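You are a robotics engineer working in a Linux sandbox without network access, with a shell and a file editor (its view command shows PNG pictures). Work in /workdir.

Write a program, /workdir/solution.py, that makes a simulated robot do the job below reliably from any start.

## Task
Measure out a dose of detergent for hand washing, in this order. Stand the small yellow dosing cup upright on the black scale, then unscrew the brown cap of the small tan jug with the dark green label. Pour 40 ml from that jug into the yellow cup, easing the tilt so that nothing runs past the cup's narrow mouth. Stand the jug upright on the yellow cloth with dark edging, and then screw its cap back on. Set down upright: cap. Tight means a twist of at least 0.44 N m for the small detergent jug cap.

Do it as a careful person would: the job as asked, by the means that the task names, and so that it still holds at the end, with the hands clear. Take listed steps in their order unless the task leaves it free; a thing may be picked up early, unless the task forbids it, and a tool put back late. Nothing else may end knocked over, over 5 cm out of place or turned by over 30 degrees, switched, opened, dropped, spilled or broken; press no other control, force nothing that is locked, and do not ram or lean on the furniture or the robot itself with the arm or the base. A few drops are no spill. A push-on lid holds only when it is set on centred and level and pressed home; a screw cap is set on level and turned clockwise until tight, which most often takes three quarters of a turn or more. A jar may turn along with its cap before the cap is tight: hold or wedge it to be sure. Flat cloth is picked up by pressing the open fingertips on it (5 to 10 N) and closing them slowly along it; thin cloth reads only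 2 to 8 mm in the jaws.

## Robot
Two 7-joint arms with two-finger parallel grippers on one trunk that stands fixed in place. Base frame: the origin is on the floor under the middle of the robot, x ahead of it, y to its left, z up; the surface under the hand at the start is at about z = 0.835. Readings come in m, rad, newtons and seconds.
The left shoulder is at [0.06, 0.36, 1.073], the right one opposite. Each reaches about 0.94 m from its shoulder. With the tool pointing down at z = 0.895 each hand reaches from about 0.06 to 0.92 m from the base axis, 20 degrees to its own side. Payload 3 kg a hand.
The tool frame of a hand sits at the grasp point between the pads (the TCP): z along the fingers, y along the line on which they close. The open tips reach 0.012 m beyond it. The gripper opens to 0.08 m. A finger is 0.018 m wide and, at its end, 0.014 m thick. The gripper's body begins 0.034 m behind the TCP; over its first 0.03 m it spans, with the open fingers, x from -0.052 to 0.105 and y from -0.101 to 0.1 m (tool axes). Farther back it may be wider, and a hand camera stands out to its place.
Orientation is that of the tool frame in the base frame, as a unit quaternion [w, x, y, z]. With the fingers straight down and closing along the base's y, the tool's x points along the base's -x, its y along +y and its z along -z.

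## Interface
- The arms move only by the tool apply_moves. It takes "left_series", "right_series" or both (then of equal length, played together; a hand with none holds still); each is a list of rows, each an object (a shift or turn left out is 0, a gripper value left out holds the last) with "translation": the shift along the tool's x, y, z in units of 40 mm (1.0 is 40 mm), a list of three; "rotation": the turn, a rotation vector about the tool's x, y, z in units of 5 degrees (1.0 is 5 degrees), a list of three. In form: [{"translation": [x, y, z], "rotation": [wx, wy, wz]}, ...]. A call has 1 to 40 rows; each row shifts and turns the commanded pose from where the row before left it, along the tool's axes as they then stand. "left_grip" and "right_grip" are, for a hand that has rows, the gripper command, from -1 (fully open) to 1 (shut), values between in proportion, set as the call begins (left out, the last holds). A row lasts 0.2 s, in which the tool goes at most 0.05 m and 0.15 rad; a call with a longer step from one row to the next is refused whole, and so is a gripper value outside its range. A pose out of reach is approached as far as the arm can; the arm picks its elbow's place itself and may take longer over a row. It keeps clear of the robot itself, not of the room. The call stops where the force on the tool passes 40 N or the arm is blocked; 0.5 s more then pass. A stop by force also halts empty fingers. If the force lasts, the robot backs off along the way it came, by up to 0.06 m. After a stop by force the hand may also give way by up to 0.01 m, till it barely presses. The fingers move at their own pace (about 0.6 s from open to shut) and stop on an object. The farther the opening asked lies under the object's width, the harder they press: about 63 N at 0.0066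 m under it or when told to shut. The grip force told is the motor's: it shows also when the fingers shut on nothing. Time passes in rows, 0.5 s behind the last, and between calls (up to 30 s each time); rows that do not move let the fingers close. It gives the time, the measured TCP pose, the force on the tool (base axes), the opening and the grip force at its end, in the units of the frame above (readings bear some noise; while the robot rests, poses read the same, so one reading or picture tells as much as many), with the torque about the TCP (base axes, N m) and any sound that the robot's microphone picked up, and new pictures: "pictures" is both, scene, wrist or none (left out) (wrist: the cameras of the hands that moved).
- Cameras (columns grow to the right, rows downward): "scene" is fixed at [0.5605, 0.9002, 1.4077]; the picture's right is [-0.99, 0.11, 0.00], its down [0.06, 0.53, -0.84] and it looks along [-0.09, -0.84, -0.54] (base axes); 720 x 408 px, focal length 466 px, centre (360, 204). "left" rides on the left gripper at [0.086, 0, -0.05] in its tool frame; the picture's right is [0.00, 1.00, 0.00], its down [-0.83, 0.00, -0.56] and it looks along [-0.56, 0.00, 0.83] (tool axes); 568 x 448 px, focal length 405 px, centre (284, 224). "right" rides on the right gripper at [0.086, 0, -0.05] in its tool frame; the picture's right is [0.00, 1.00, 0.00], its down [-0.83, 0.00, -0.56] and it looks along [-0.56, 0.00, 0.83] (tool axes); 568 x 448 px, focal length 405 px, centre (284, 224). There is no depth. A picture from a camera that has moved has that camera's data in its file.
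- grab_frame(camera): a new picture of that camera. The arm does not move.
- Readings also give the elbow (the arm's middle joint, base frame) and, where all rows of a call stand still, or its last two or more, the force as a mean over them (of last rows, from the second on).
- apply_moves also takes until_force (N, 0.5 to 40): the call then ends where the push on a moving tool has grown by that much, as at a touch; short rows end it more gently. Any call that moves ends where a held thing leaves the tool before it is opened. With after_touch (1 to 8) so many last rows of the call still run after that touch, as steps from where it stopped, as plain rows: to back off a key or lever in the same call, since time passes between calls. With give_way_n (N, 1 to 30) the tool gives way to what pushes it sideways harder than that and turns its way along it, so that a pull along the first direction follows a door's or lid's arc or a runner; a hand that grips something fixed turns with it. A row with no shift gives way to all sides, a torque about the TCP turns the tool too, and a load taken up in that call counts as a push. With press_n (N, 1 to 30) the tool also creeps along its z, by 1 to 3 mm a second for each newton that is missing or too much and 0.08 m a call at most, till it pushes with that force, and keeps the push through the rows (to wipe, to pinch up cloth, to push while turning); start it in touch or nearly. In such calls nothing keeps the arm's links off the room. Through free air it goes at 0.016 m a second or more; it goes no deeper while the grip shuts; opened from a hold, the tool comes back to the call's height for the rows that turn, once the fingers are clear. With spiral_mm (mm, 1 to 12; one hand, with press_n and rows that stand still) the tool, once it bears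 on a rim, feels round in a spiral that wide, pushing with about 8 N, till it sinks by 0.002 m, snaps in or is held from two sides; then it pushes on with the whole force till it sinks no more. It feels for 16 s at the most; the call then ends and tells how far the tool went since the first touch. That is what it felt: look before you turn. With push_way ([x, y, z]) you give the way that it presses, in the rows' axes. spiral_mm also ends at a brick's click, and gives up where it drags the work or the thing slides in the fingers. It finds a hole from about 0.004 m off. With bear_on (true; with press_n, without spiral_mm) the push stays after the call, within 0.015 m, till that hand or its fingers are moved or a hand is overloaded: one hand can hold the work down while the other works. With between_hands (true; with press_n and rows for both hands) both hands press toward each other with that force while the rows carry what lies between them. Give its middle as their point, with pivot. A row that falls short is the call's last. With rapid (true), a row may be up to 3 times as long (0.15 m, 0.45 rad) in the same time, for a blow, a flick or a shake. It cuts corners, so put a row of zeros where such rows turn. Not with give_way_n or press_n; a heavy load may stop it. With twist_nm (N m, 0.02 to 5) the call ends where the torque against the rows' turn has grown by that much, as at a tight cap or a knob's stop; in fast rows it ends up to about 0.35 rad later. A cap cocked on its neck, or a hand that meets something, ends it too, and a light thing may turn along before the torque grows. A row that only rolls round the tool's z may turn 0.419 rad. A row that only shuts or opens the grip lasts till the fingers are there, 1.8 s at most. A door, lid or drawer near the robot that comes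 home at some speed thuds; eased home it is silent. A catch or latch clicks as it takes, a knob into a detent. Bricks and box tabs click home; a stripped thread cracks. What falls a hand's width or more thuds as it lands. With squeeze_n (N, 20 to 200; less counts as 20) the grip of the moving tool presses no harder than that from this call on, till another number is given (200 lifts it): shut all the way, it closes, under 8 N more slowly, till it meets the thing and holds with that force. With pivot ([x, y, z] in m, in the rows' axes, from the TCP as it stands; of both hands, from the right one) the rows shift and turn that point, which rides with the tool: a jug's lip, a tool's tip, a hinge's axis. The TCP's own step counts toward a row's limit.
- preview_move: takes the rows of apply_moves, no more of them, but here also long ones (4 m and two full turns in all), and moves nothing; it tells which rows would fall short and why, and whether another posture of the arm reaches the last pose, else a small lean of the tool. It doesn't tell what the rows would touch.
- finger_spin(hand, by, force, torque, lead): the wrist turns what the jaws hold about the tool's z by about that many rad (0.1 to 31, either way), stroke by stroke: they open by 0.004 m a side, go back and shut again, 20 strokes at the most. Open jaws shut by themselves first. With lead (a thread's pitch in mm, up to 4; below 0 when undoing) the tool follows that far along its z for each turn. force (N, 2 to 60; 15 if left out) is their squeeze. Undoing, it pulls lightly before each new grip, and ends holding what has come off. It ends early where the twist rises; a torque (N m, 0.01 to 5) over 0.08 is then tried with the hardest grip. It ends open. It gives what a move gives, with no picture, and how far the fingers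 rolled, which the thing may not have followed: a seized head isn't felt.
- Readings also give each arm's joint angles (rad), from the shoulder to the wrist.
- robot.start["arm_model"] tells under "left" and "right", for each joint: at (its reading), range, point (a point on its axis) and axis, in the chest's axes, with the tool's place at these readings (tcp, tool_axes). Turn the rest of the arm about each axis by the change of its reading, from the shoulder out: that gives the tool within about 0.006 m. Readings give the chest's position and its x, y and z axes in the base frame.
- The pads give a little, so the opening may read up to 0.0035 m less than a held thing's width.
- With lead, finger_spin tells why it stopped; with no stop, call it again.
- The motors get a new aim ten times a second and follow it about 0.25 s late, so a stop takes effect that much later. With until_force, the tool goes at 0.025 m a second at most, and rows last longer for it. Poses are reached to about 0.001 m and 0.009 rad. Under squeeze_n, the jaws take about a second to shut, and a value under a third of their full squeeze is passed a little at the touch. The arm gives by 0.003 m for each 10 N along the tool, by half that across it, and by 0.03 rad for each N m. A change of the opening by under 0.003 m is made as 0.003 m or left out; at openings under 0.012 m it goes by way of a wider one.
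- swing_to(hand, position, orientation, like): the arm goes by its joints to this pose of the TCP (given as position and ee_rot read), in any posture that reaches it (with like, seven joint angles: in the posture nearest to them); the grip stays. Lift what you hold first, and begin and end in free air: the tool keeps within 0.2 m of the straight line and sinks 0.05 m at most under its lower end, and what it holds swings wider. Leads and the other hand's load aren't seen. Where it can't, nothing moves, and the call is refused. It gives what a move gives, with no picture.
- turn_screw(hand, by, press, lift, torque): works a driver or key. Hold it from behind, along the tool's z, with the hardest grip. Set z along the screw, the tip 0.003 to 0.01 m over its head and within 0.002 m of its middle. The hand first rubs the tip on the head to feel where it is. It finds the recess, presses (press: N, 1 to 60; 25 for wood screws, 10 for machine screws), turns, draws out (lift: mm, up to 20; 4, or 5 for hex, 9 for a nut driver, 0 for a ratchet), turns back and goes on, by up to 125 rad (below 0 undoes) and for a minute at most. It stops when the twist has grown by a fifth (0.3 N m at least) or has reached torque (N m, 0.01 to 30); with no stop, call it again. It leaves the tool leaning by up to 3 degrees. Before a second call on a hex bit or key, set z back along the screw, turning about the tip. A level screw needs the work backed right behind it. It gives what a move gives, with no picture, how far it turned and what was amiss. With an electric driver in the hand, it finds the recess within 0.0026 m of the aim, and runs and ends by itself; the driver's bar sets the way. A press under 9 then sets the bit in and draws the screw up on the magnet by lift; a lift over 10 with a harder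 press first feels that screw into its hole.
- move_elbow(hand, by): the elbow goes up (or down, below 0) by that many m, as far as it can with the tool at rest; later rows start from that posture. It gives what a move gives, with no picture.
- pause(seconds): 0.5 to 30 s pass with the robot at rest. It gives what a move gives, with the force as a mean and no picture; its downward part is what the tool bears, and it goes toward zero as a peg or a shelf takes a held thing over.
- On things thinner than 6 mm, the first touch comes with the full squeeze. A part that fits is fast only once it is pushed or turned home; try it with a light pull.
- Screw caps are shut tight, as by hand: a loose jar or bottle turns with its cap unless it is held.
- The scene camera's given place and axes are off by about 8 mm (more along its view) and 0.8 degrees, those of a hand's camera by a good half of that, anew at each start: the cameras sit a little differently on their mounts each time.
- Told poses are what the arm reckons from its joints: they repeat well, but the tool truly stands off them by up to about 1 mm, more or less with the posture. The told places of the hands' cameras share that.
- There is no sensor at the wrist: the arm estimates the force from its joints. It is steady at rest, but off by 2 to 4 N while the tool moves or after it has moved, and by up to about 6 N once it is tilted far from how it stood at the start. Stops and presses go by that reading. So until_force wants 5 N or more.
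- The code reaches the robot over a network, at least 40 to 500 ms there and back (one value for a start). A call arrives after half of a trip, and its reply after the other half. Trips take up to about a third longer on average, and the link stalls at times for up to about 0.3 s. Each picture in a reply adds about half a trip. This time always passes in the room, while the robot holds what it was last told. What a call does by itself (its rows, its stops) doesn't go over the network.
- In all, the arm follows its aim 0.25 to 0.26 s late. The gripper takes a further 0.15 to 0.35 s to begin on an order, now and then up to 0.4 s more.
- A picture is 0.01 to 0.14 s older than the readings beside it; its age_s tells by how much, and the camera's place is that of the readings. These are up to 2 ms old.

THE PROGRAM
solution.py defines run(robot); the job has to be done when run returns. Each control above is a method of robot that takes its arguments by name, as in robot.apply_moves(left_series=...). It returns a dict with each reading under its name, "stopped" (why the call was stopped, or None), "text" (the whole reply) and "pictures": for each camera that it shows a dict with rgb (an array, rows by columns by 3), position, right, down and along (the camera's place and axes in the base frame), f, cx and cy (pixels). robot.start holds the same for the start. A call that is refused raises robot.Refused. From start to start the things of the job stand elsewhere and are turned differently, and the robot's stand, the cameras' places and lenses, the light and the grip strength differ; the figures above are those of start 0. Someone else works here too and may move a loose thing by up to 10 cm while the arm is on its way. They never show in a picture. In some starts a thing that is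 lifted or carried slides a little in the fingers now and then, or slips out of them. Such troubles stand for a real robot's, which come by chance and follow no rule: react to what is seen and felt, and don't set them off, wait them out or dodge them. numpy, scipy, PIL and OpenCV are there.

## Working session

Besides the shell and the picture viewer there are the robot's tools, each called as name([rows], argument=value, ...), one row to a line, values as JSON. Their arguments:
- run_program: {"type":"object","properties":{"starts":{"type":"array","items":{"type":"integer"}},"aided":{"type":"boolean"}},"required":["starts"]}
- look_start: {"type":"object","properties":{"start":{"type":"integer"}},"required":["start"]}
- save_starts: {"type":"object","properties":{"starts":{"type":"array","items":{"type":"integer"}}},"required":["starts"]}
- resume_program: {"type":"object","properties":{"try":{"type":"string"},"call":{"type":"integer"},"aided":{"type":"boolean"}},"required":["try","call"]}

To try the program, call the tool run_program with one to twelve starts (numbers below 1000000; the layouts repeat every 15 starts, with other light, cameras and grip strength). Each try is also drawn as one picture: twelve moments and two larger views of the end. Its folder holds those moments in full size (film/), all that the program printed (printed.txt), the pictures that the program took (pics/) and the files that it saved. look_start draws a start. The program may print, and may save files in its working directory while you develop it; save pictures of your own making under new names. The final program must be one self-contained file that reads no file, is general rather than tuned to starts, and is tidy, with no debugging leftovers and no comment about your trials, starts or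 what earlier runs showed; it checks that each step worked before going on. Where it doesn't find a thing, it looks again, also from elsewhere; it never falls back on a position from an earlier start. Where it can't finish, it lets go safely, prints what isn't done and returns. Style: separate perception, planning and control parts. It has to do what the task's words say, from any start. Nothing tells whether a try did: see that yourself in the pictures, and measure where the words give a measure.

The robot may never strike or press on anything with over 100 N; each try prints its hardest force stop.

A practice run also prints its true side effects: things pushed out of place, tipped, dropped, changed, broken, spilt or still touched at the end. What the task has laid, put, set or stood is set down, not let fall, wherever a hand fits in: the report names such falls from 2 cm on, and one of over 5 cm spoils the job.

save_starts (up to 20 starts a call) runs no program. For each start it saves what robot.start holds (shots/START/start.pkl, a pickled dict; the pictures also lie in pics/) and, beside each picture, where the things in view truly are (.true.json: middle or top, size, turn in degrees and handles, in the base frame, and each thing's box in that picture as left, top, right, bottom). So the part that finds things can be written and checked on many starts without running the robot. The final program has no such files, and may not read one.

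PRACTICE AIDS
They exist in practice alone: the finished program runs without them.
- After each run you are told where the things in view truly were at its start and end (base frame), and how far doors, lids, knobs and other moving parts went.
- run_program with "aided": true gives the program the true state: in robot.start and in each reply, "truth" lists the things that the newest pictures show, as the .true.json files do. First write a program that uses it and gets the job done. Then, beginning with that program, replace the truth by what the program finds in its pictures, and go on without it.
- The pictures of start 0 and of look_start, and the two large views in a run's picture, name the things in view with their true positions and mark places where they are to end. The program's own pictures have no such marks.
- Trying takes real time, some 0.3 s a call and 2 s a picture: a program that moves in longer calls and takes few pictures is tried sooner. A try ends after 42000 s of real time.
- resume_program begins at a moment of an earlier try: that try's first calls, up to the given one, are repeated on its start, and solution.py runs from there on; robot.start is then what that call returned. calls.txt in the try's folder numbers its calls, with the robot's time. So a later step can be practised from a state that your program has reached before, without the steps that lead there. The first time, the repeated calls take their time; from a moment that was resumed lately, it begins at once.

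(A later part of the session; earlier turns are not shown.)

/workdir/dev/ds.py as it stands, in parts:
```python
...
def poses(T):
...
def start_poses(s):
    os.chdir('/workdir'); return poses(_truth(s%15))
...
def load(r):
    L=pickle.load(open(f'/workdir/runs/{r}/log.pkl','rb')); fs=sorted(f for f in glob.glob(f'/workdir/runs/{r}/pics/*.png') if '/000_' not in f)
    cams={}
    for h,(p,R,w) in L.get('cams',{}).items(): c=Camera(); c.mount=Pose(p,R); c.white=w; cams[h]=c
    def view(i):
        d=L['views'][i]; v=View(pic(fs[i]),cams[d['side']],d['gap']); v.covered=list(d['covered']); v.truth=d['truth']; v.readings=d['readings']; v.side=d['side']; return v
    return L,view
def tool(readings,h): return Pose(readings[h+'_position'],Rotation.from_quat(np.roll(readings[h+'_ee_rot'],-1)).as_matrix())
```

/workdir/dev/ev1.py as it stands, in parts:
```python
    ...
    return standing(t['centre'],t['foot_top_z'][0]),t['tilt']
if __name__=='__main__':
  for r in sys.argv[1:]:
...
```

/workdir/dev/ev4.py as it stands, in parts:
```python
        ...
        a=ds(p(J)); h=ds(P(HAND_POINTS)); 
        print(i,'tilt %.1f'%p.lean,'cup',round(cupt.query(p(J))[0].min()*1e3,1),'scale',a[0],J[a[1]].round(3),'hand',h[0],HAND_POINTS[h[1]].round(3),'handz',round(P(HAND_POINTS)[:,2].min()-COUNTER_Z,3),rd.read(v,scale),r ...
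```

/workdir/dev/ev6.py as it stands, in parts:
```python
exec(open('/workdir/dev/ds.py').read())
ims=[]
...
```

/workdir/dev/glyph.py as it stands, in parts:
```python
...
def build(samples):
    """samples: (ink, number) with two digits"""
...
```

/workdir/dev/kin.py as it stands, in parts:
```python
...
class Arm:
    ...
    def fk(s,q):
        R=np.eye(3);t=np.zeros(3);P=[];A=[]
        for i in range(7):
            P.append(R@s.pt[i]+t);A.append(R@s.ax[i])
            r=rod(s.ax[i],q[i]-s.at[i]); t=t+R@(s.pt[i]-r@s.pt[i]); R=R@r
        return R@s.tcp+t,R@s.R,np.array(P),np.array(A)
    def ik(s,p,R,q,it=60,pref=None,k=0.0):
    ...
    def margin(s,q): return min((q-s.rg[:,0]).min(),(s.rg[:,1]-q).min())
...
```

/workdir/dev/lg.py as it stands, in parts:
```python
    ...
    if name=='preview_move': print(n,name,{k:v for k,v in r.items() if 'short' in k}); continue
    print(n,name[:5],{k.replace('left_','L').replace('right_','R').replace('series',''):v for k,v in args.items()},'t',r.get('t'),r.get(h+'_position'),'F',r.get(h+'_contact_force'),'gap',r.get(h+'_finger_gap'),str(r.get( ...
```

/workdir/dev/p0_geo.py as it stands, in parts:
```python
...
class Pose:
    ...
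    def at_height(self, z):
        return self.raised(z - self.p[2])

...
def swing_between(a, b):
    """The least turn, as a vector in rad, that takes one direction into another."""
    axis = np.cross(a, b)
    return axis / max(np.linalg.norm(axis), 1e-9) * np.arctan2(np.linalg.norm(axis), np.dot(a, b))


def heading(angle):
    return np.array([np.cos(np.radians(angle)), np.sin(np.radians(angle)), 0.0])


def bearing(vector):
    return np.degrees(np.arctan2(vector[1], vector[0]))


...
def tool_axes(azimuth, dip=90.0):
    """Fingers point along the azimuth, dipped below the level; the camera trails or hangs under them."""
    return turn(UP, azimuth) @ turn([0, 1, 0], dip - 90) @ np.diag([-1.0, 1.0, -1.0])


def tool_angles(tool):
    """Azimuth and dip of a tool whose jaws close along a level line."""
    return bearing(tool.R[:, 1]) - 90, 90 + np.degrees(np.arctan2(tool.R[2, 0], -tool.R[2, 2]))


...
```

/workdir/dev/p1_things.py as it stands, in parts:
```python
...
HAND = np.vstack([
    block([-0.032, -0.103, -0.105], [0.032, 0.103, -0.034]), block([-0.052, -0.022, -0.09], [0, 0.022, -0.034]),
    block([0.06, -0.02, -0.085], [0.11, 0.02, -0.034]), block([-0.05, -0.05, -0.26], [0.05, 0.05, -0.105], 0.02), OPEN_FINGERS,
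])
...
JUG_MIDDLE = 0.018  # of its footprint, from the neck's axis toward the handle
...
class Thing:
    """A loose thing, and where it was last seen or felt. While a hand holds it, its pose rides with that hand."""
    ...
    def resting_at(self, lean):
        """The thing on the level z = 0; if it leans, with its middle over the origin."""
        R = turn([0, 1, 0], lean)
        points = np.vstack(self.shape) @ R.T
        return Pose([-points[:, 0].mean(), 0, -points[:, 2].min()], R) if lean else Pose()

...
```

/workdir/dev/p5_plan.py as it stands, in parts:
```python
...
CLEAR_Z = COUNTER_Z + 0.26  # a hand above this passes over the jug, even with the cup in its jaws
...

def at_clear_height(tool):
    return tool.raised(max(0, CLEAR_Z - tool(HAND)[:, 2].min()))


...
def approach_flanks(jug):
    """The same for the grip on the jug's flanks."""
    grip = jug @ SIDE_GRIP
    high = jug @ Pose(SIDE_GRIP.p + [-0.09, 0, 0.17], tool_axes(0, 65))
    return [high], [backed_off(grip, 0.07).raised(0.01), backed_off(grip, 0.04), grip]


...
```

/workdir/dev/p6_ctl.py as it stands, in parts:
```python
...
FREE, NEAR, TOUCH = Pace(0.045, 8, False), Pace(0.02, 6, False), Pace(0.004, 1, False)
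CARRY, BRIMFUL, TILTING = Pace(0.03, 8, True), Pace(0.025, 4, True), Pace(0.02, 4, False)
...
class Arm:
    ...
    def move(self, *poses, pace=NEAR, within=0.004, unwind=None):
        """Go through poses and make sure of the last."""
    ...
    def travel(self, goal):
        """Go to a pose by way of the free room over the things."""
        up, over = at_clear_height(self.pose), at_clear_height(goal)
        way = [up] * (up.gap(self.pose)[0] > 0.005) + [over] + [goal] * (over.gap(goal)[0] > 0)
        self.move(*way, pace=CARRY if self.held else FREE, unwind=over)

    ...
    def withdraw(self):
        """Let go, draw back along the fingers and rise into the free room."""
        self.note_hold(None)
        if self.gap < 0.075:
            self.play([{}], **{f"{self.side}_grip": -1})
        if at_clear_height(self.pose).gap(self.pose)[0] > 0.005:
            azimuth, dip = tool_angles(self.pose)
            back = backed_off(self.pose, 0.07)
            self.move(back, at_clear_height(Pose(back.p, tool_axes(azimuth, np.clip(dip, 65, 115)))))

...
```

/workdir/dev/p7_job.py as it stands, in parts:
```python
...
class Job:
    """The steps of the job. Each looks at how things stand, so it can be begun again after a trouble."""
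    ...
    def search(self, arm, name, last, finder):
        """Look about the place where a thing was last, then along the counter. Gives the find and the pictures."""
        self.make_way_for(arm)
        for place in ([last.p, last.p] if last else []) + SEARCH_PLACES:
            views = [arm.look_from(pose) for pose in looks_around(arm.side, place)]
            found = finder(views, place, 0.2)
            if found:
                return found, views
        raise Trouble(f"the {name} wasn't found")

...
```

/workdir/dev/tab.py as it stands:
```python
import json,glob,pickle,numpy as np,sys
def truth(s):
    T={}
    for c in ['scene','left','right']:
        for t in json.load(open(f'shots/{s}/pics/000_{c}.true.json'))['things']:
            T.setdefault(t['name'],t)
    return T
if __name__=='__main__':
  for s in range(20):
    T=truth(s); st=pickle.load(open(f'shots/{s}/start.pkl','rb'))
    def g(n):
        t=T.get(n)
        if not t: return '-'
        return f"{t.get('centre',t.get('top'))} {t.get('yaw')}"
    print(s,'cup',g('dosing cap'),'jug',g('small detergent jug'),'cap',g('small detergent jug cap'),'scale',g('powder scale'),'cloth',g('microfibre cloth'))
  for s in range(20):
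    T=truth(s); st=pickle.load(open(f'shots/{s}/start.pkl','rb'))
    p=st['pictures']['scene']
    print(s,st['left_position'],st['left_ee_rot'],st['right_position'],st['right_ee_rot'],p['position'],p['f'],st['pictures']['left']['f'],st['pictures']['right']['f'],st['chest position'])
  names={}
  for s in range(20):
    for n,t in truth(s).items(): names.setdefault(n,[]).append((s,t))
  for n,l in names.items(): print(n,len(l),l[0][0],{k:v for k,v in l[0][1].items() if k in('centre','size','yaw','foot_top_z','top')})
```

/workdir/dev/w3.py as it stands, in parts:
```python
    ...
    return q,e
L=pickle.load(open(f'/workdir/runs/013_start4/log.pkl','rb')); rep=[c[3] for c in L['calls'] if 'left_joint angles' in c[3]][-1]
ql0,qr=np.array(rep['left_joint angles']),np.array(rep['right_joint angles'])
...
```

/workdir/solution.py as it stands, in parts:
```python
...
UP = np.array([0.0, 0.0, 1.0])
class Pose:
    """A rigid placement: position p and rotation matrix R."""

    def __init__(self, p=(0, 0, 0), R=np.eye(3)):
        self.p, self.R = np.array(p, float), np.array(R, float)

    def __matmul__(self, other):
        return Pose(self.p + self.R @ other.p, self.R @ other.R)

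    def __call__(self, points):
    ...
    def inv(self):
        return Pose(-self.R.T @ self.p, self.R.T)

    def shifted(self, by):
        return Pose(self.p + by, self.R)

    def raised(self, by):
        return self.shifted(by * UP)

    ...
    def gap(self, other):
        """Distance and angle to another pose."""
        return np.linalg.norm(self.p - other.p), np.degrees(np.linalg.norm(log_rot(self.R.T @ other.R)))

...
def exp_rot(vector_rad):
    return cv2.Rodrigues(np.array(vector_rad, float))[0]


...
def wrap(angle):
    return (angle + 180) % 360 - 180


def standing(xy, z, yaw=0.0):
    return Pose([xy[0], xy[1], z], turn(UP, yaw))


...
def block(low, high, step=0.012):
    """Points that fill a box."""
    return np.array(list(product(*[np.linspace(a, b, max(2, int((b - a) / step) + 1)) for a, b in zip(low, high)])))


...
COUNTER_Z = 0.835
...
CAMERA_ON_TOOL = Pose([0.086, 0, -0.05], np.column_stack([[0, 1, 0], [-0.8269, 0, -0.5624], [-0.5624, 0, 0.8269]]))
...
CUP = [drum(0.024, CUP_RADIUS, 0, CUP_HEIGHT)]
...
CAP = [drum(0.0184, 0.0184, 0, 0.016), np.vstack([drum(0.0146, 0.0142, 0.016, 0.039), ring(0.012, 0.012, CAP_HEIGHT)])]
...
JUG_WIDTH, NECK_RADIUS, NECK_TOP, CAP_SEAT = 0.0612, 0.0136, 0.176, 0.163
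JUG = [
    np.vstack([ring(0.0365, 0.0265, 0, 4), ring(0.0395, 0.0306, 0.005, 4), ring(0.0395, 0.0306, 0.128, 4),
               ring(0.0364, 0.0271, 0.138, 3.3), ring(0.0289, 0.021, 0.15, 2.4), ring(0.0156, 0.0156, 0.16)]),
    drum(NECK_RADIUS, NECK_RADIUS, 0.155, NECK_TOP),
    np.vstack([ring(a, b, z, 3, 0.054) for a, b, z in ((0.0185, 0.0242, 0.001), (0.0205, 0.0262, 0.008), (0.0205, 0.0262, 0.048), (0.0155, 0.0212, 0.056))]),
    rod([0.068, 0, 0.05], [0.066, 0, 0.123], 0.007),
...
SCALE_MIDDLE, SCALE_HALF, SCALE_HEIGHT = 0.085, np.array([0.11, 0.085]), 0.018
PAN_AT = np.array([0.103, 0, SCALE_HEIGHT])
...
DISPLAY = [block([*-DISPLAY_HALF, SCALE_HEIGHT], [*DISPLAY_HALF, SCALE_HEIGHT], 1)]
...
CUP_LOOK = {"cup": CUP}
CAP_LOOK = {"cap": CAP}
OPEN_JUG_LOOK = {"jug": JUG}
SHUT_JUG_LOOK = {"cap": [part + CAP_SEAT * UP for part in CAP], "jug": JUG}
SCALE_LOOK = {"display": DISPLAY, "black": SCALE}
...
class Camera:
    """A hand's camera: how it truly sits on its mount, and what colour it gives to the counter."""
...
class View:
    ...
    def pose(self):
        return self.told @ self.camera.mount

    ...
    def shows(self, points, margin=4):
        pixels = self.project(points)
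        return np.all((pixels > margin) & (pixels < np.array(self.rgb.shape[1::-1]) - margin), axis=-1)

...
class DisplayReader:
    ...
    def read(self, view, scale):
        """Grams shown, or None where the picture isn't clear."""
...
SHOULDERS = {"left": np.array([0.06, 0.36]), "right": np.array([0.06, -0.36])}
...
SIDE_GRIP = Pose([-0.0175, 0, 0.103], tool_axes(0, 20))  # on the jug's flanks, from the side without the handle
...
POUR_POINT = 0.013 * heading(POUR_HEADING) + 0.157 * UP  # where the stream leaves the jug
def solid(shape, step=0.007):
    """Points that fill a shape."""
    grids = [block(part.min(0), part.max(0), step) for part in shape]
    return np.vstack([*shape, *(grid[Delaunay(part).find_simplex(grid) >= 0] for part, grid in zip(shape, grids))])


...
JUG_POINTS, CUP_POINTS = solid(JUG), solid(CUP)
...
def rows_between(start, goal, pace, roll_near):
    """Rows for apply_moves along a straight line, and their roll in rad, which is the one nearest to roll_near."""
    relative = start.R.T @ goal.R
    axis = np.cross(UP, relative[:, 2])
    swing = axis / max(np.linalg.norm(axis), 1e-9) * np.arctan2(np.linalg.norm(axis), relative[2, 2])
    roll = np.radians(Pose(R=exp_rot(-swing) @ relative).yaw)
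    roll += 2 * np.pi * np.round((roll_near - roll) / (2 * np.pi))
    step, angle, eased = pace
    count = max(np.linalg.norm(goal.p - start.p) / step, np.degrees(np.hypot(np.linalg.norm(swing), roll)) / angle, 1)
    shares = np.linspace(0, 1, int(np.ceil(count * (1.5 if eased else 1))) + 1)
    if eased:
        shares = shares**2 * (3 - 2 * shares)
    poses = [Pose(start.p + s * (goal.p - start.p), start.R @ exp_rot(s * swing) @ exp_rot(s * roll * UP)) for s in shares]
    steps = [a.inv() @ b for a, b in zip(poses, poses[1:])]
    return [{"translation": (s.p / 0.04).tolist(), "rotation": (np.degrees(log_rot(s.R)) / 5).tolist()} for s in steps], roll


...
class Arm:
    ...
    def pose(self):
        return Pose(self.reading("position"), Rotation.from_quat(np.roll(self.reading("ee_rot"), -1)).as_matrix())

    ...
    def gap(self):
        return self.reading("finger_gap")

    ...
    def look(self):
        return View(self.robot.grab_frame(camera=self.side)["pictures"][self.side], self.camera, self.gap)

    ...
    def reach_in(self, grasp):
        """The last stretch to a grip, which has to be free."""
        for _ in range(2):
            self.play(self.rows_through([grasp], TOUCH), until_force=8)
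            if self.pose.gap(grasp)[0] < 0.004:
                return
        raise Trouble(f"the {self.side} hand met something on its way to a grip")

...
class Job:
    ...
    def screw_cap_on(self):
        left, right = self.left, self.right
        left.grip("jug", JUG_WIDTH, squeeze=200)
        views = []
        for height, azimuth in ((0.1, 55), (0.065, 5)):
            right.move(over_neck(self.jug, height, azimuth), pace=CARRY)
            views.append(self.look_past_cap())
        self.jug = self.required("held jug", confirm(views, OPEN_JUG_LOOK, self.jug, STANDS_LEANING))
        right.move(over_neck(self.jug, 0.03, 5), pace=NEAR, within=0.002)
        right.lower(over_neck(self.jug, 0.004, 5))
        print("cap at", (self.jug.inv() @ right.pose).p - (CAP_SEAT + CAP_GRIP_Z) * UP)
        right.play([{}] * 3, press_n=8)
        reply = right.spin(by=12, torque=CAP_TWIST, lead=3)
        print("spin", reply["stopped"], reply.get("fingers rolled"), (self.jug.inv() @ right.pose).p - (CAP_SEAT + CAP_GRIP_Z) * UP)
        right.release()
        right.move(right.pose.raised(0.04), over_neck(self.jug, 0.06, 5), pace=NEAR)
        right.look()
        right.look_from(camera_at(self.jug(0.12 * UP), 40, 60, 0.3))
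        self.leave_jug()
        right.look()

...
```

```bash
cd /workdir/dev; cat > hook.py <<'EOF'


# ---- dev hook
import pickle as _pk, traceback as _tb
_LOG=dict(views=[],events=[],calls=[]); _T={}
def _note(r):
    if isinstance(r.get('truth'),list):
        return {t['name']:t for t in r['truth'] if t['name'] in('dosing cap','small detergent jug','small detergent jug cap','powder scale','microfibre cloth')}
    return {}
def _where(n=3): return [f.name for f in _tb.extract_stack() if f.filename.endswith('solution.py') and f.name not in('<module>','<listcomp>','<genexpr>','<lambda>','run','attempt','_where','_lookh','g','f','command','play','follow')][-n:]
class _Rob:
    def __init__(s,r): s._r=r; s.start=r.start; s.Refused=r.Refused; s.n=0; s.t=0
    def __getattr__(s,name):
        def f(**k):
            r=getattr(s._r,name)(**k); s.n+=1; s.t=r.get('t',s.t)
            s.truth=_note(r); _T.update(s.truth)
            _LOG['calls'].append((s.n,name,{a:(len(b) if a.endswith('series') else b) for a,b in k.items()},{**{a:b for a,b in r.items() if a not in('pictures','truth','text')},'where':_where(9)}))
            odd={a:b for a,b in r.items() if 'sound' in a or 'hear' in a}
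            if odd or (r.get('stopped') and 'until_force' not in k and name!='finger_spin'): print('  call',s.n,name,r.get('t'),r.get('stopped'),odd,_where())
            return r
        return f
_look=Arm.look
def _lookh(self):
    self._id=len(_LOG['views'])
    v=_look(self); v.id=self._id; v.truth=self.robot.truth
    _LOG['views'].append(dict(side=self.side,gap=v.gap,truth=v.truth,call=self.robot.n,step=_where(9),readings={a:b for a,b in self.readings.items() if a not in('pictures','truth','text')},covered=v.covered))
    return v
Arm.look=_lookh
def _name(look): return [n for n in('CUP_LOOK','CAP_LOOK','OPEN_JUG_LOOK','SHUT_JUG_LOOK','SCALE_LOOK') if globals()[n] is look][0]
_MID={'CUP_LOOK':('dosing cap',[0,0,.0285]),'CAP_LOOK':('small detergent jug cap',[0,0,.021]),'SCALE_LOOK':('powder scale',[.085,0,.009])}
def _check(kind,name,views,r,args):
    ids=[getattr(v,'id',len(_LOG['views'])) for v in views]
    _LOG['events'].append((kind,name,ids,[(x.p,x.R) if isinstance(x,Pose) else x for x in args],r and (r.p,r.R),_where(9)))
    T={}
    for v in views: T.update(getattr(v,'truth',None) or _R.truth)
    key,mid=_MID.get(name,('small detergent jug',[.018,0,.088])); t=T.get(key)
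    if r is None: print('  none:',kind,name,'v',ids[-1],_where(2),t and (t['centre'],t['tilt'])); return
    if t is None: return
    e=(r(np.array(mid))-t['centre'])*1e3; ey=0 if name[:3] in('CUP','CAP') or t['tilt']>20 else wrap(r.yaw-t['yaw']-90*('SCALE' in name))
    if np.linalg.norm(e)>(7 if 'aim_holds' in _where(9) else 3.5) or abs(ey)>4 or abs(r.lean-t['tilt'])>5: print('  off:',kind,name,'v',ids[-1],e.round(1).tolist(),round(float(ey),1),'lean',round(float(r.lean),1),t['tilt'],_where(2))
_find,_confirm,_fc=find,confirm,find_cloth
def find(views,thing,*a):
    r=_find(views,thing,*a); _check('find',_name(thing.look),views,r,a); return r
def confirm(views,look,*a):
    r=_confirm(views,look,*a); _check('confirm',_name(look),views,r,a); return r
def find_cloth(views,*a):
    r=_fc(views,*a); t=_T.get('microfibre cloth'); _LOG['events'].append(('cloth','cloth',[v.id for v in views],a,r and (r[0].p,r[0].R),_where(9)))
    if r is None or t and np.linalg.norm((r[0].p-t['centre'])[:2])>0.012: print('  cloth',r and r[0].p.round(3),t and t['centre'])
    return r
_read=DisplayReader.read
def _readh(self,view,scale):
    r=_read(self,view,scale); _LOG.setdefault('reads',[]).append((view.id,r,_J.tilt,_R.t,(scale.p,scale.R))); return r
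DisplayReader.read=_readh
_cal=Camera.calibrate
def _calh(self,views):
    r=_cal(self,views); _LOG.setdefault('cams',{})[_LOG['views'][views[0].id]['side']]=(self.mount.p,self.mount.R,self.white); return r
Camera.calibrate=_calh
_att=Job.attempt
def _atth(self,step):
    global _J; _J=self
    r=_att(self,step); _LOG.setdefault('steps',[]).append((step.__name__,_R.n,_R.t)); return r
Job.attempt=_atth
_run=run
def run(robot):
    global _R; _R=_Rob(robot)
    try: _run(_R)
    finally:
        _pk.dump(_LOG,open('log.pkl','wb')); print('steps',[(n,round(t)) for _,n,t in _LOG.get('steps',[])])
EOF
cat > build.sh <<'EOF'
#!/bin/bash
# build.sh [log|final] [extra file]
cd /workdir; cat dev/p[0-9]_*.py > solution.py
case $1 in log) cat dev/hook.py $2 >> solution.py;; esac
python3 -c "import solution" && wc -l solution.py
EOF
cat > mock.py <<'EOF'
# offline logic/reach check with a kinematic stand-in for the robot.  mock.py [-f seed_count] N...
import sys
import kin as K
exec(open('/workdir/dev/ds.py').read())
class Refused(Exception): pass
SH={'cup':CUP,'cap':CAP,'jug':JUG}; SOL={n:solid(s,0.006) for n,s in SH.items()}
HSUB=HAND[::3]
class Mock:
    Refused=Refused
    def __init__(s,n,seed=None):
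        s.o=start_poses(n); s.o['cap']=s.o['jug'].raised(CAP_SEAT); s.cap='tight'
        st=pickle.load(open(f'/workdir/shots/{n%15}/start.pkl','rb'))
        s.k={h:K.Arm(h) for h in('left','right')}; s.q={h:np.array(st[h+'_joint angles']) for h in s.k}
        s.P={h:Pose(st[h+'_position'],Rotation.from_quat(np.roll(st[h+'_ee_rot'],-1)).as_matrix()) for h in s.k}
        for h in s.k: s.q[h],_=s.k[h].ik(s.P[h].p,s.P[h].R,s.q[h])
        s.gap={h:0.08 for h in s.k}; s.held={h:None for h in s.k}; s.t=0; s.n=0; s.ml=0; s.onset=74; s.minmargin={h:9 for h in s.k}; s.minhand=9; s.said=set()
        s.rng=np.random.default_rng(seed); s.events=[]; s.heldrows={}
        s.start=s.reply(None)
    def say(s,*a):
        key=(a[0],tuple(where()))
        if key not in s.said: s.said.add(key); print('   MOCK',*a,where())
    def reply(s,stopped,**k):
        r={'t':round(s.t,1),'stopped':stopped,'text':'',**k}
        for h in s.k:
            r[h+'_position']=s.P[h].p.copy(); r[h+'_ee_rot']=np.roll(Rotation.from_matrix(s.P[h].R).as_quat(),1); r[h+'_finger_gap']=s.gap[h]; r[h+'_joint angles']=s.q[h].copy()
            r[h+'_contact_force']=r[h+'_mean force']=r[h+'_torque']=np.zeros(3)
        return r
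    def support(s,p):
        if np.all(np.abs(s.o['scale'].inv()(p)[:2]-[SCALE_MIDDLE,0])<SCALE_HALF): return COUNTER_Z+SCALE_HEIGHT
        return COUNTER_Z+0.009*(np.linalg.norm((p-s.o['cloth'].p)[:2])<0.07)
    def over_neck(s): return s.cap=='off' and np.linalg.norm(s.o['jug'].inv()(s.o['cap'].p)[:2])<0.006 and s.o['cap'].p[2]>0.95 and s.o['cap'].lean<15
    def tick(s,dt):
        s.t+=dt
        if s.cap=='off' and s.o['jug'].lean>30:
            ex=s.o['jug'].lean-s.onset-s.ml/14
            if ex>0:
                if np.linalg.norm((s.o['jug'](POUR_POINT)-s.o['cup'].p)[:2])>0.02: s.say('SPILL')
                s.ml+=dt*ex*7
    def carry(s,h):
        if s.held[h]:
            n,rel=s.held[h]; s.o[n]=s.P[h]@rel
            if s.cap!='off' and n=='jug': s.o['cap']=s.o['jug']@Pose((CAP_SEAT+0.003*(s.cap=='loose'))*UP)
    def step(s,h,P,q):
        pref=np.array([q[0],0.2,0,1.6,0,1.4,-0.785])
        return s.k[h].ik(P.p,P.R,q,it=25,pref=pref,k=0.04)
    def rest(s,n,lean=None,shift=(0,0),yaw=None):
        p=s.o[n]; mid=p(np.vstack(SH[n]).mean(0)) if n!='jug' else p.p; mid=mid+[*shift,0]
        if lean is None: lean=0 if p.lean<(35 if n!='cup' else 25) else 180 if p.lean>150 else {'cup':86,'cap':100,'jug':90}[n]
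        if yaw is None: yaw=p.yaw if lean in(0,180) else bearing(p.R[:,2])
        s.o[n]=standing(mid,s.support(mid),yaw)@TH[n].resting_at(lean)
        if n=='jug' and s.cap!='off': s.o['cap']=s.o['jug']@Pose((CAP_SEAT+0.003*(s.cap=='loose'))*UP)
    def setgrip(s,h,g):
        if g>0.9 and not s.held[h]:
            P=s.P[h]; s.gap[h]=0.0
            for n,pt,w,tol in(('cup',.035*UP,.0543,.03),('cap',.03*UP,.0296,.022),('jug',SIDE_GRIP.p,.0608,.025),('jug',.172*UP,.029,.01)):
                if np.linalg.norm(s.o[n](pt)-P.p)<tol:
                    if n=='cap' and s.cap=='tight' and not s.held['left' if h=='right' else 'right']: n='jug'
                    s.gap[h]=w; s.held[h]=(n,P.inv()@s.o[n]); break
        elif g<0.9:
            s.gap[h]=0.04*(1-g)
            if s.held[h]:
                n=s.held[h][0]; s.held[h]=None
                if n=='cap' and s.over_neck(): s.cap='loose'; s.o['cap']=s.o['jug']@Pose((CAP_SEAT+.003)*UP)
                elif not(n=='cap' and s.cap!='off'):
                    pts=s.o[n](np.vstack(SH[n])); fall=pts[:,2].min()-s.support(s.o[n].p)
                    if fall>0.006 or s.o[n].lean>6: s.say('dropped',n,round(fall,3),'lean',round(s.o[n].lean))
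                    s.rest(n)
    def collide(s,h):
        H=s.P[h](HSUB)
        a,b=(s.P[x](HAND[::7]) for x in s.k); d=cKDTree(a).query(b)[0].min(); s.minhand=min(s.minhand,d)
        if d<0.02: s.say('hands near',round(d,3))
        if H[:,2].min()>1.12: return
        if s.P[h](HAND)[:,2].min()<COUNTER_Z: s.say('hand in counter')
        loc=s.o['scale'].inv()(H)
        if np.any(np.all(np.abs(loc[:,:2]-[SCALE_MIDDLE,0])<SCALE_HALF,1)&(loc[:,2]<SCALE_HEIGHT)): s.say('hand in scale')
        mine=s.held[h] and s.held[h][0]
        for n in SH:
            if n==mine or (s.cap!='off' and {n,mine}=={'jug','cap'}): continue
            T=cKDTree(s.o[n](SOL[n])); d=T.query(H,distance_upper_bound=0.02)[0].min()
            if d<0.005: s.say('hand hits '+n,round(d,3))
            if mine and {n,mine}!={'jug','cap'} or mine=='jug' and s.cap=='off' and not s.held['right']:
                d=T.query(s.o[mine](SOL[mine]),distance_upper_bound=0.02)[0].min()
                if d<0.008: s.say(mine+' hits '+n,round(d,3))
        if mine=='jug':
            loc=s.o['scale'].inv()(s.o['jug'](SOL['jug']))
            if np.any(np.all(np.abs(loc[:,:2]-[SCALE_MIDDLE,0])<SCALE_HALF+.003,1)&(loc[:,2]<SCALE_HEIGHT+0.008)): s.say('jug hits scale')
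    def trouble(s,h):
        for ev in list(s.events):
            if ev[0]=='slip' and s.held[h] and s.held[h][0]==ev[1] and not(ev[1]=='cap' and s.cap!='off'):
                n=ev[1]; s.heldrows[n]=s.heldrows.get(n,0)+1
                if s.heldrows[n]>=ev[2] and s.o[n].lean<20:
                    s.events.remove(ev); s.held[h]=None; s.gap[h]=0.0
                    if n=='cap' and s.over_neck(): s.cap='loose'; s.o['cap']=s.o['jug']@Pose((CAP_SEAT+.003)*UP)
                    else: s.rest(n,*ev[3:])
                    print('   EVENT slip',n,s.o[n].p.round(2),round(s.o[n].lean),where()); return True
            if ev[0]=='move' and s.n>=ev[2] and not any(x and x[0]==ev[1] for x in s.held.values()):
                s.events.remove(ev); n=ev[1]; s.o[n]=s.o[n].shifted([*ev[3],0])
                if n in SH: s.rest(n)
                print('   EVENT move',n,s.o[n].p.round(2),where())
    def apply_moves(s,**k):
        s.n+=1; stopped=None
        for h in s.k:
            rows=k.get(h+'_series')
            if not rows: continue
            if len(rows)>40: raise Refused('rows')
            if h+'_grip' in k: s.setgrip(h,k[h+'_grip'])
            P=s.P[h]
            for r in rows:
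                tr,ro=np.array(r.get('translation',[0,0,0]))*0.04,np.radians(r.get('rotation',[0,0,0]))*5
                if np.linalg.norm(tr)>0.0501 or np.linalg.norm(ro)>0.1501: s.say('long row'); raise Refused('long row')
                P=P@Pose(tr,exp_rot(ro)); s.q[h],e=s.step(h,P,s.q[h]); s.minmargin[h]=min(s.minmargin[h],s.k[h].margin(s.q[h]))
                s.P[h]=P if e<2e-3 else Pose(*s.k[h].fk(s.q[h])[:2]); s.carry(h); s.tick(0.2); s.collide(h)
                if s.trouble(h): stopped='the held thing left the tool'; break
                if s.held[h] and not(s.held[h][0]=='cap' and s.cap!='off'):
                    n=s.held[h][0]; p=s.o[n]; z=s.support(p.p); low=p(np.vstack(SH[n]))[:,2].min()
                    if n=='cap' and s.over_neck(): z=s.o['jug'].p[2]+CAP_SEAT+0.0034
                    if low<z-0.0005 and (P.R@tr)[2]<0:
                        if 'until_force' not in k: s.say('rammed',n)
                        s.P[h]=s.P[h].raised(z-low); s.carry(h); stopped='force'; break
            if e>2e-3: s.say('short',h,round(e,3),P.p.round(2),np.round(tool_angles(P)),s.q[h].round(1))
        s.tick(0.7)
        return s.reply(stopped)
    def move_elbow(s,**k): return s.reply(None)
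    def pause(s,seconds): s.tick(seconds); return s.reply(None)
    def finger_spin(s,hand,by,**k):
        s.tick(15)
        if by<0:
            s.cap='off'; s.P[hand]=s.P[hand].raised(0.0034)@Pose(R=exp_rot((-3.3-s.q[hand][6])*UP)); s.q[hand][6]=-3.3; s.o['cap']=s.o['jug']@Pose((CAP_SEAT+0.0034)*UP); s.held[hand]=('cap',s.P[hand].inv()@s.o['cap'])
            return s.reply('it has come off its thread and is still held',**{'fingers rolled':-7.2})
        s.cap='tight'; s.held[hand]=None; s.gap[hand]=0.045; s.o['cap']=s.o['jug']@Pose(CAP_SEAT*UP); s.P[hand]=s.P[hand].raised(-0.003)
        return s.reply('the twist at the wrist rose to the torque asked for',**{'fingers rolled':5.4})
    def grab_frame(s,camera):
        s.tick(0.5); C=s.P[camera]@CAMERA_ON_TOOL; s.pics=getattr(s,'pics',0)+1
        return {'pictures':{camera:dict(rgb=np.zeros((448,568,3),np.uint8),f=405,cx=284,cy=224,position=C.p,right=C.R[:,0],down=C.R[:,1],along=C.R[:,2])}}
import traceback
TH={'cup':Thing('cup',CUP_LOOK,side_lean=86),'cap':Thing('cap',CAP_LOOK,side_lean=100),'jug':Thing('jug',OPEN_JUG_LOOK)}
def where(): return [f'{f.name}:{f.lineno}' for f in traceback.extract_stack() if f.filename.endswith('p7_job.py') and f.name not in('run','attempt')][-4:]
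def true(look):
    n={id(CUP_LOOK):'cup',id(CAP_LOOK):'cap',id(OPEN_JUG_LOOK):'jug',id(SHUT_JUG_LOOK):'jug',id(SCALE_LOOK):'scale'}[id(look)]
    return n,M.o[n]
def seen(views,look):
    n,t=true(look); pts=t(np.vstack([p for sh in look.values() for p in sh]))
    return max(v.shows(pts).mean() for v in views)
def find(views,thing,around,radius):
    n,t=true(thing.look)
    if thing.look is SHUT_JUG_LOOK and M.cap=='off' or n=='cap' and M.cap!='off': return None
    return t if seen(views,thing.look)>0.3 and np.abs(t.p[:2]-np.array(around)[:2]).max()<radius else None
def confirm(views,look,pose,spread,*a,**k):
    n,t=true(look); sh=seen(views,look)
    if sh<0.45 and t.gap(pose)[0]<0.015: M.say('little seen',n,round(sh,2))
    if TH.get(n) and TH[n].is_round: t=Pose(t.p,exp_rot(swing_between(pose.R[:,2],t.R[:,2]))@pose.R)
    return t if t.gap(pose)[0]<0.018 and t.gap(pose)[1]<20 else None
def find_cloth(views,around,radius):
    c=M.o['cloth']; return standing(c.p,COUNTER_Z+.01), c(block([-.07,-.06,.01],[.07,.06,.01]))
Camera.calibrate=lambda s,v:True
DisplayReader.__init__=lambda s:None
def _read(s,view,scale):
    return int(round(16+M.ml*1.05)) if view.shows(scale(DISPLAY[0])).all() and scale.gap(M.o['scale'])[0]<0.01 else None
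DisplayReader.read=_read
def go(n,events=()):
    global M
    M=Mock(n); M.events=list(events); print('== start',n,events)
    run(M)
    print('   end t',round(M.t),'calls',M.n,'pics',M.pics,'ml',round(M.ml,1),'cap',M.cap,'margins',{h:round(float(v),2) for h,v in M.minmargin.items()},'hands',round(M.minhand,3),'jug-cloth',(M.o['jug'].p-M.o['cloth'].p).round(3),'cup',(M.o['cup'].p-M.o['scale'](PAN_AT)).round(3),round(M.o['cup'].lean))
if __name__=='__main__':
    for n in map(int,sys.argv[1:]): go(n)
EOF
time python3 mock.py 0 2
```

```text
== start 0 ()Traceback (most recent call last):
  File "/workdir/dev/mock.py", line 166, in <module>
    for n in map(int,sys.argv[1:]): go(n)
                                    ~~^^^
  File "/workdir/dev/mock.py", line 163, in go
    run(M)
    ~~~^^^
  File "/workdir/dev/p7_job.py", line 451, in run
    if not job.attempt(step):
           ~~~~~~~~~~~^^^^^^
  File "/workdir/dev/p7_job.py", line 419, in attempt
    step()
    ~~~~^^
  File "/workdir/dev/p7_job.py", line 302, in survey
    self.make_way_for(arm)
    ~~~~~~~~~~~~~~~~~^^^^^
  File "/workdir/dev/p7_job.py", line 31, in make_way_for
    other.park()
    ~~~~~~~~~~^^
  File "/workdir/dev/p6_ctl.py", line 94, in park
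    self.travel(PARKED[self.side])
    ~~~~~~~~~~~^^^^^^^^^^^^^^^^^^^
  File "/workdir/dev/p6_ctl.py", line 89, in travel
    way = [up] * (up.gap(self.pose)[0] > 0.005) + [over] + [goal] * (over.gap(goal)[0] > 0)
          ~~~~~^~~~~~~~~~~~~~~~~~~~~~~~~~~~~~~~
TypeError: can't multiply sequence by non-int of type 'numpy.bool'

real	0m0.873s
user	0m0.770s
sys	0m0.130s
```

```bash
cd /workdir/dev; python3 - <<'EOF'
import re
p='p6_ctl.py'; s=open(p).read()
s=s.replace('''        way = [up] * (up.gap(self.pose)[0] > 0.005) + [over] + [goal] * (over.gap(goal)[0] > 0)
        self.move(*way, pace=CARRY if self.held else FREE, unwind=over)''','''        rise = [up] if is_low(self.pose) else []
        self.move(*rise, over, goal, pace=CARRY if self.held else FREE, unwind=over)''')
s=s.replace('''        up, over = at_clear_height(self.pose), at_clear_height(goal)
        rise = [up] if is_low(self.pose) else []
        self.move(*rise, over, goal, pace=CARRY if self.held else FREE, unwind=over)''','''        over = at_clear_height(goal)
        rise, sink = [at_clear_height(self.pose)] * is_low(self.pose), [goal] * is_low(goal)
        self.move(*rise, over, *sink, pace=CARRY if self.held else FREE, unwind=over)''')
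s=s.replace("if at_clear_height(self.pose).gap(self.pose)[0] > 0.005:","if is_low(self.pose):")
open(p,'w').write(s)
p='p5_plan.py'; s=open(p).read()
s=s.replace('''def at_clear_height(tool):
    return tool.raised(max(0, CLEAR_Z - tool(HAND)[:, 2].min()))
''','''def is_low(tool):
    return bool(tool(HAND)[:, 2].min() < CLEAR_Z - 0.005)


def at_clear_height(tool):
    return tool.raised(CLEAR_Z - tool(HAND)[:, 2].min()) if is_low(tool) else tool
''')
open(p,'w').write(s)
EOF
time python3 mock.py 0 2
```

```text
== start 0 ()
   MOCK short right 0.026 [0.52 0.16 1.18] [ 25. 108.] [0.8 0.7 0.1 0.7 0.1 2.  0.4] ['stand:133', 'locate:54', 'seek:44', 'search:37']
   MOCK hands near 0.018 ['jug_onto_cloth:367', 'locate:54', 'seek:44', 'search:37']
   MOCK hands near 0.016 ['check_result:393']
   MOCK hands near 0.01 ['locate:54', 'seek:44', 'search:35', 'make_way_for:31']
   MOCK hands near 0.018 ['check_result:395', 'locate:54', 'seek:44', 'search:37']
The scale shows 41 g more than with the empty cup: 39.0 ml.
The job is done.
   end t 416 calls 174 pics 119 ml 38.9 cap tight margins {'left': 0.39, 'right': 0.31} hands 0.004 jug-cloth [-0.006  0.017  0.009] cup [-0.  0.  0.] 0
== start 2 ()
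   MOCK short right 0.014 [0.51 0.28 1.11] [ 5. 90.] [ 1.   1.1 -0.1  0.3  0.1  1.8  0.9] ['set_cap_aside:331', 'stand:137', 'set_down:126']
Trouble: the right hand stopped 13 mm and 0 degrees short. 
   MOCK hand in counter ['pour:342', 'take_up_watch:216']
   MOCK hand hits cap 0.003 ['pour:342', 'take_up_watch:216']
   MOCK short right 0.638 [0.41 0.24 1.06] [85. 62.] [ 1.   1.7  0.1  0.1  0.3  2.7 -0.3] ['pour:342', 'take_up_watch:216']
Trouble: the display can't be read
   MOCK hand in counter ['recover:411']
   MOCK short right 0.064 [0.37 0.39 1.16] [75. 92.] [ 1.2  0.9 -0.   0.5  0.   1.7 -0.1] ['pour:335', 'locate:54', 'seek:44', 'search:37']
Trouble: the display can't be read
Trouble: the display can't be read
Trouble: the display can't be read
Trouble: the display can't be read
   MOCK hand in counter ['let_go:428', 'recover:411']
Not done: pour 40 ml; stand the jug on the cloth; screw the cap back on; check the result.
   end t 376 calls 110 pics 58 ml 0 cap off margins {'left': 0.2, 'right': 0.0} hands 0.024 jug-cloth [-0.071  0.6    0.   ] cup [0. 0. 0.] 0
real	0m16.212s
user	0m18.657s
sys	0m0.055s
```

```bash
cd /workdir/dev; cat > t2.py <<'EOF'
exec(open('/workdir/dev/ds.py').read())
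for s in range(20):
    os.chdir('/workdir'); o=poses(_truth(s)); c=o['scale']([SCALE_MIDDLE,0,0])
    print(s,c[:2].round(3),round(o['scale'].yaw,1),'cup',(o['cup'].p-c)[:2].round(2),'jug',(o['jug'].p-c)[:2].round(2),round(o['jug'].yaw),'cloth',(o['cloth'].p-c)[:2].round(3))
T=_truth(0); c=np.array(T['powder scale']['centre'])
for n,t in T.items(): print(n,(np.array(t.get('centre',t.get('top',[0,0,0])))-[c[0],c[1],0]).round(3),t.get('size'),t.get('foot_top_z'))
EOF
python3 t2.py; grep -n "cap_place\|def park\|PARKED\|opening_place" -A3 old_p5.txt | head -70
```

```text
0 [0.53 0.4 ] 0.0 cup [ 0.04 -0.13] jug [ 0.14 -0.31] 173 cloth [ 0.021 -0.42 ]
1 [0.48 0.45] 0.0 cup [ 0.01 -0.15] jug [-0.01 -0.25] -164 cloth [ 0.021 -0.42 ]
2 [0.48 0.5 ] 0.0 cup [-0.06 -0.2 ] jug [-0.01 -0.31] 9 cloth [ 0.021 -0.42 ]
3 [0.58 0.45] 0.0 cup [ 0.06 -0.19] jug [-0.06 -0.31] 10 cloth [ 0.021 -0.42 ]
4 [0.48 0.45] 0.0 cup [ 0.05 -0.15] jug [-0.05 -0.3 ] -164 cloth [ 0.021 -0.42 ]
5 [0.53 0.45] 0.0 cup [ 0.06 -0.15] jug [-0.03 -0.26] -172 cloth [ 0.021 -0.42 ]
6 [0.53 0.4 ] 0.0 cup [ 0.03 -0.16] jug [-0.01 -0.29] -150 cloth [ 0.021 -0.42 ]
7 [0.53 0.45] 0.0 cup [-0.06 -0.15] jug [-0.02 -0.26] -141 cloth [ 0.021 -0.42 ]
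8 [0.58 0.45] 0.0 cup [-0.09 -0.2 ] jug [-0.07 -0.31] 175 cloth [ 0.021 -0.42 ]
9 [0.53 0.45] 0.0 cup [-0.11 -0.14] jug [-0.06 -0.27] -78 cloth [ 0.021 -0.42 ]
10 [0.53 0.5 ] 0.0 cup [ 0.07 -0.16] jug [-0.08 -0.24] -83 cloth [ 0.021 -0.42 ]
11 [0.53 0.45] 0.0 cup [-0.09 -0.14] jug [ 0.17 -0.35] -88 cloth [ 0.021 -0.42 ]
12 [0.53 0.45] 0.0 cup [-0.07 -0.17] jug [-0.06 -0.29] 3 cloth [ 0.021 -0.42 ]
13 [0.53 0.4 ] 0.0 cup [-0.11 -0.17] jug [-0.12 -0.27] -2 cloth [ 0.021 -0.42 ]
14 [0.53 0.5 ] 0.0 cup [ 0.03 -0.19] jug [-0.09 -0.31] 36 cloth [ 0.021 -0.42 ]
15 [0.53 0.4 ] 0.0 cup [ 0.04 -0.13] jug [ 0.14 -0.31] 173 cloth [ 0.021 -0.42 ]
16 [0.48 0.45] 0.0 cup [ 0.01 -0.15] jug [-0.01 -0.25] -164 cloth [ 0.021 -0.42 ]
17 [0.48 0.5 ] 0.0 cup [-0.06 -0.2 ] jug [-0.01 -0.31] 9 cloth [ 0.021 -0.42 ]
18 [0.58 0.45] 0.0 cup [ 0.06 -0.19] jug [-0.06 -0.31] 10 cloth [ 0.021 -0.42 ]
19 [0.48 0.45] 0.0 cup [ 0.05 -0.15] jug [-0.05 -0.3 ] -164 cloth [ 0.021 -0.42 ]
dosing cap [ 0.04  -0.127  0.864] [0.056, 0.053, 0.057] [0.835, 0.892]
powder scale pan [0.018 0.    0.853] [0.146, 0.14] None
small detergent jug [ 0.125 -0.309  0.923] [0.117, 0.062, 0.176] [0.835, 1.011]
microfibre cloth [ 0.021 -0.42   0.844] None None
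hair oil bottle [ 0.284 -0.485  1.251] [0.046, 0.034, 0.112] [1.195, 1.307]
small detergent jug cap [ 0.143 -0.311  1.019] [0.038, 0.036, 0.042] [0.998, 1.04]
spray bottle trigger [ 0.303 -0.315  1.06 ] None None
powder scale [0.    0.    0.844] [0.17, 0.22, 0.018] [0.835, 0.853]
hand wash bottle pump [0.26  0.035 0.996] None None
powder scale tare button [-0.086 -0.055  0.854] None None
spray can [-0.008 -0.592  0.895] [0.049, 0.049, 0.119] [0.835, 0.954]
spray bottle [ 0.29 -0.28  0.97] [0.111, 0.058, 0.27] [0.835, 1.105]
penlight battery [0.188 0.137 0.842] [0.049, 0.014, 0.014] [0.834, 0.85]
wax tin [ 0.19  -0.04   0.848] [0.056, 0.056, 0.026] [0.835, 0.861]
hand wash bottle [0.27  0.035 0.902] [0.066, 0.066, 0.134] [0.835, 0.969]
6:PARKED = {"left": Pose([0.42, 0.58, 1.2], tool_axes(0)), "right": Pose([0.42, -0.2, 1.22], tool_axes(0))}
7-TRAVEL_Z = COUNTER_Z + 0.28  # the fingers pass over the jug at this height
8-LEFT_AZIMUTHS = (-190, 75)  # how far the left wrist turns a downward tool
9-
--
96:def opening_place(scale, cloth_points):
97-    """Where the jug is to stand for opening: in both hands' reach, between the scale and the cloth."""
98-    cloth = cKDTree(cloth_points[:, :2])
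99-
```

```bash
cd /workdir/dev; cat > t3.py <<'EOF'
import kin as K
exec(open('/workdir/dev/ds.py').read())
a=K.Arm('right')
for dip in (90,75,105):
  for z in (0.867,0.9,0.95,1.0,1.05,1.11,1.16,1.2):
    q=np.array([0.9,0.2,0,1.6,0,1.4,-0.785]); best=0
    for r in np.arange(0.6,0.95,0.005):
        P=Pose(SHOULDERS['right']+r*heading(52),tool_axes(50,dip)).at_height(z)
        q,e=a.ik(P.p,P.R,q,it=40,pref=np.array([q[0],0.2,0,1.6,0,1.4,-0.785]),k=0.04)
        if e<1e-3: best=r
    print(dip,z,round(best,3),end='; ')
  print()
sc=Pose([0-SCALE_MIDDLE,0,COUNTER_Z]); cloth=Pose([.021,-.42,COUNTER_Z+.009])
for yaw in (-70,-55,-85):
    j=standing(cloth.p-JUG_MIDDLE*heading(yaw),cloth.p[2],yaw)
    pts=np.vstack([t(HAND) for t in approach_flanks(j)[1]]+[j(JUG_POINTS)]); T=cKDTree(pts)
    print('yaw',yaw,'lowest',pts[:,2].min()-COUNTER_Z)
    for y in np.arange(-.18,-.36,-.02):
        print(round(y,2),[int(1000*T.query(solid(CAP)+[x,y,COUNTER_Z])[0].min()) for x in np.arange(-.1,.101,.02)])
EOF
python3 t3.py; grep -n "cap" old_p6.txt | head -60
```

```text
90 0.867 0.805; 90 0.9 0.805; 90 0.95 0.8; 90 1.0 0.795; 90 1.05 0.78; 90 1.11 0.765; 90 1.16 0.745; 90 1.2 0.725; 
75 0.867 0.855; 75 0.9 0.855; 75 0.95 0.855; 75 1.0 0.85; 75 1.05 0.84; 75 1.11 0.825; 75 1.16 0.805; 75 1.2 0.79; 
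105 0.867 0.75; 105 0.9 0.75; 105 0.95 0.745; 105 1.0 0.735; 105 1.05 0.72; 105 1.11 0.7; 105 1.16 0.68; 105 1.2 0.66; 
yaw -70 lowest 0.009000000000000008
-0.18 [47, 42, 37, 33, 35, 44, 57, 71, 87, 92, 97]
-0.2 [37, 31, 30, 26, 23, 31, 44, 60, 78, 84, 88]
-0.22 [33, 22, 16, 11, 9, 19, 35, 52, 71, 76, 80]
-0.24 [26, 11, 8, 5, 4, 10, 26, 45, 63, 69, 71]
-0.26 [27, 10, 1, 2, 1, 1, 19, 38, 55, 62, 63]
-0.28 [32, 13, 1, 1, 0, 1, 13, 29, 47, 55, 55]
-0.3 [38, 20, 4, 0, 0, 2, 5, 21, 39, 51, 51]
-0.32 [43, 25, 8, 2, 1, 2, 2, 18, 35, 48, 51]
-0.34 [48, 29, 11, 1, 2, 3, 4, 8, 20, 36, 53]
yaw -55 lowest 0.009000000000000008
-0.18 [48, 48, 53, 63, 76, 88, 89, 92, 97, 104, 113]
-0.2 [35, 34, 41, 48, 60, 75, 81, 82, 86, 92, 101]
-0.22 [29, 22, 23, 33, 48, 63, 74, 73, 75, 81, 89]
-0.24 [17, 9, 10, 20, 35, 52, 66, 65, 66, 69, 77]
-0.26 [9, 5, 1, 8, 24, 40, 54, 58, 57, 59, 66]
-0.28 [4, 0, 1, 3, 13, 27, 42, 53, 51, 53, 60]
-0.3 [1, 0, 1, 2, 2, 14, 30, 48, 51, 52, 58]
-0.32 [7, 1, 1, 0, 1, 6, 24, 32, 44, 54, 61]
-0.34 [20, 3, 1, 1, 2, 5, 6, 15, 29, 46, 61]
yaw -85 lowest 0.009000000000000008
-0.18 [78, 61, 46, 36, 31, 31, 30, 33, 43, 57, 74]
-0.2 [75, 58, 42, 28, 22, 20, 19, 22, 33, 49, 67]
-0.22 [72, 52, 34, 17, 9, 9, 9, 11, 25, 44, 63]
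-0.24 [71, 52, 32, 14, 5, 2, 2, 5, 21, 40, 60]
-0.26 [72, 52, 32, 13, 2, 0, 1, 1, 18, 38, 57]
-0.28 [68, 53, 34, 15, 0, 1, 2, 3, 17, 35, 54]
-0.3 [62, 53, 33, 15, 1, 2, 1, 1, 13, 31, 51]
-0.32 [55, 53, 33, 14, 2, 1, 2, 2, 11, 30, 50]
-0.34 [51, 51, 38, 21, 6, 4, 5, 5, 13, 28, 44]
143:        self.scale = self.cup = self.jug = self.cap = self.cloth = self.cloth_points = self.room = None
295:        right.grip("cap", CROWN_WIDTH, squeeze=200)
300:            raise Trouble("the cap didn't come off")
301:        right.holds, self.jug_is_open = "cap", True
347:        self.cap = standing(place.p + [0, -0.02, 0], COUNTER_Z)
348:        down = Pose(self.cap.p + CAP_GRIP_Z * UP, tool_axes(25))
353:        self.cap = self.required("cap", confirm([right.look()], CAP_LOOK, self.cap, STANDS_ROUND))
384:    def take_cap(self):
386:        self.cap = self.close_in(right, "cap", CAP_LOOK, STANDS_ROUND, self.cap, lambda cap: [Pose(cap.p + z * UP, tool_axes(25)) for z in (0.14, 0.068)])
387:        grasp = Pose(self.cap.p + CAP_GRIP_Z * UP, tool_axes(25))
390:        right.grip("cap", CROWN_WIDTH, squeeze=200)
392:    def look_past_cap(self):
399:        self.take_cap()
404:        self.cloth, self.cloth_points = self.required("cloth", find_cloth([self.look_past_cap()], self.cloth.p, 0.2))
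411:        self.jug = self.required("jug on the cloth", confirm([self.look_past_cap()], OPEN_JUG_LOOK, self.jug, STANDS_LEANING))
413:    def screw_cap_on(self):
419:            views.append(self.look_past_cap())
423:        print("cap at", (self.jug.inv() @ right.pose).p - (CAP_SEAT + CAP_GRIP_Z) * UP)
441:    for step in (job.survey, job.cup_onto_scale, job.unscrew, job.pour, job.jug_onto_cloth, job.screw_cap_on, job.finish):
```

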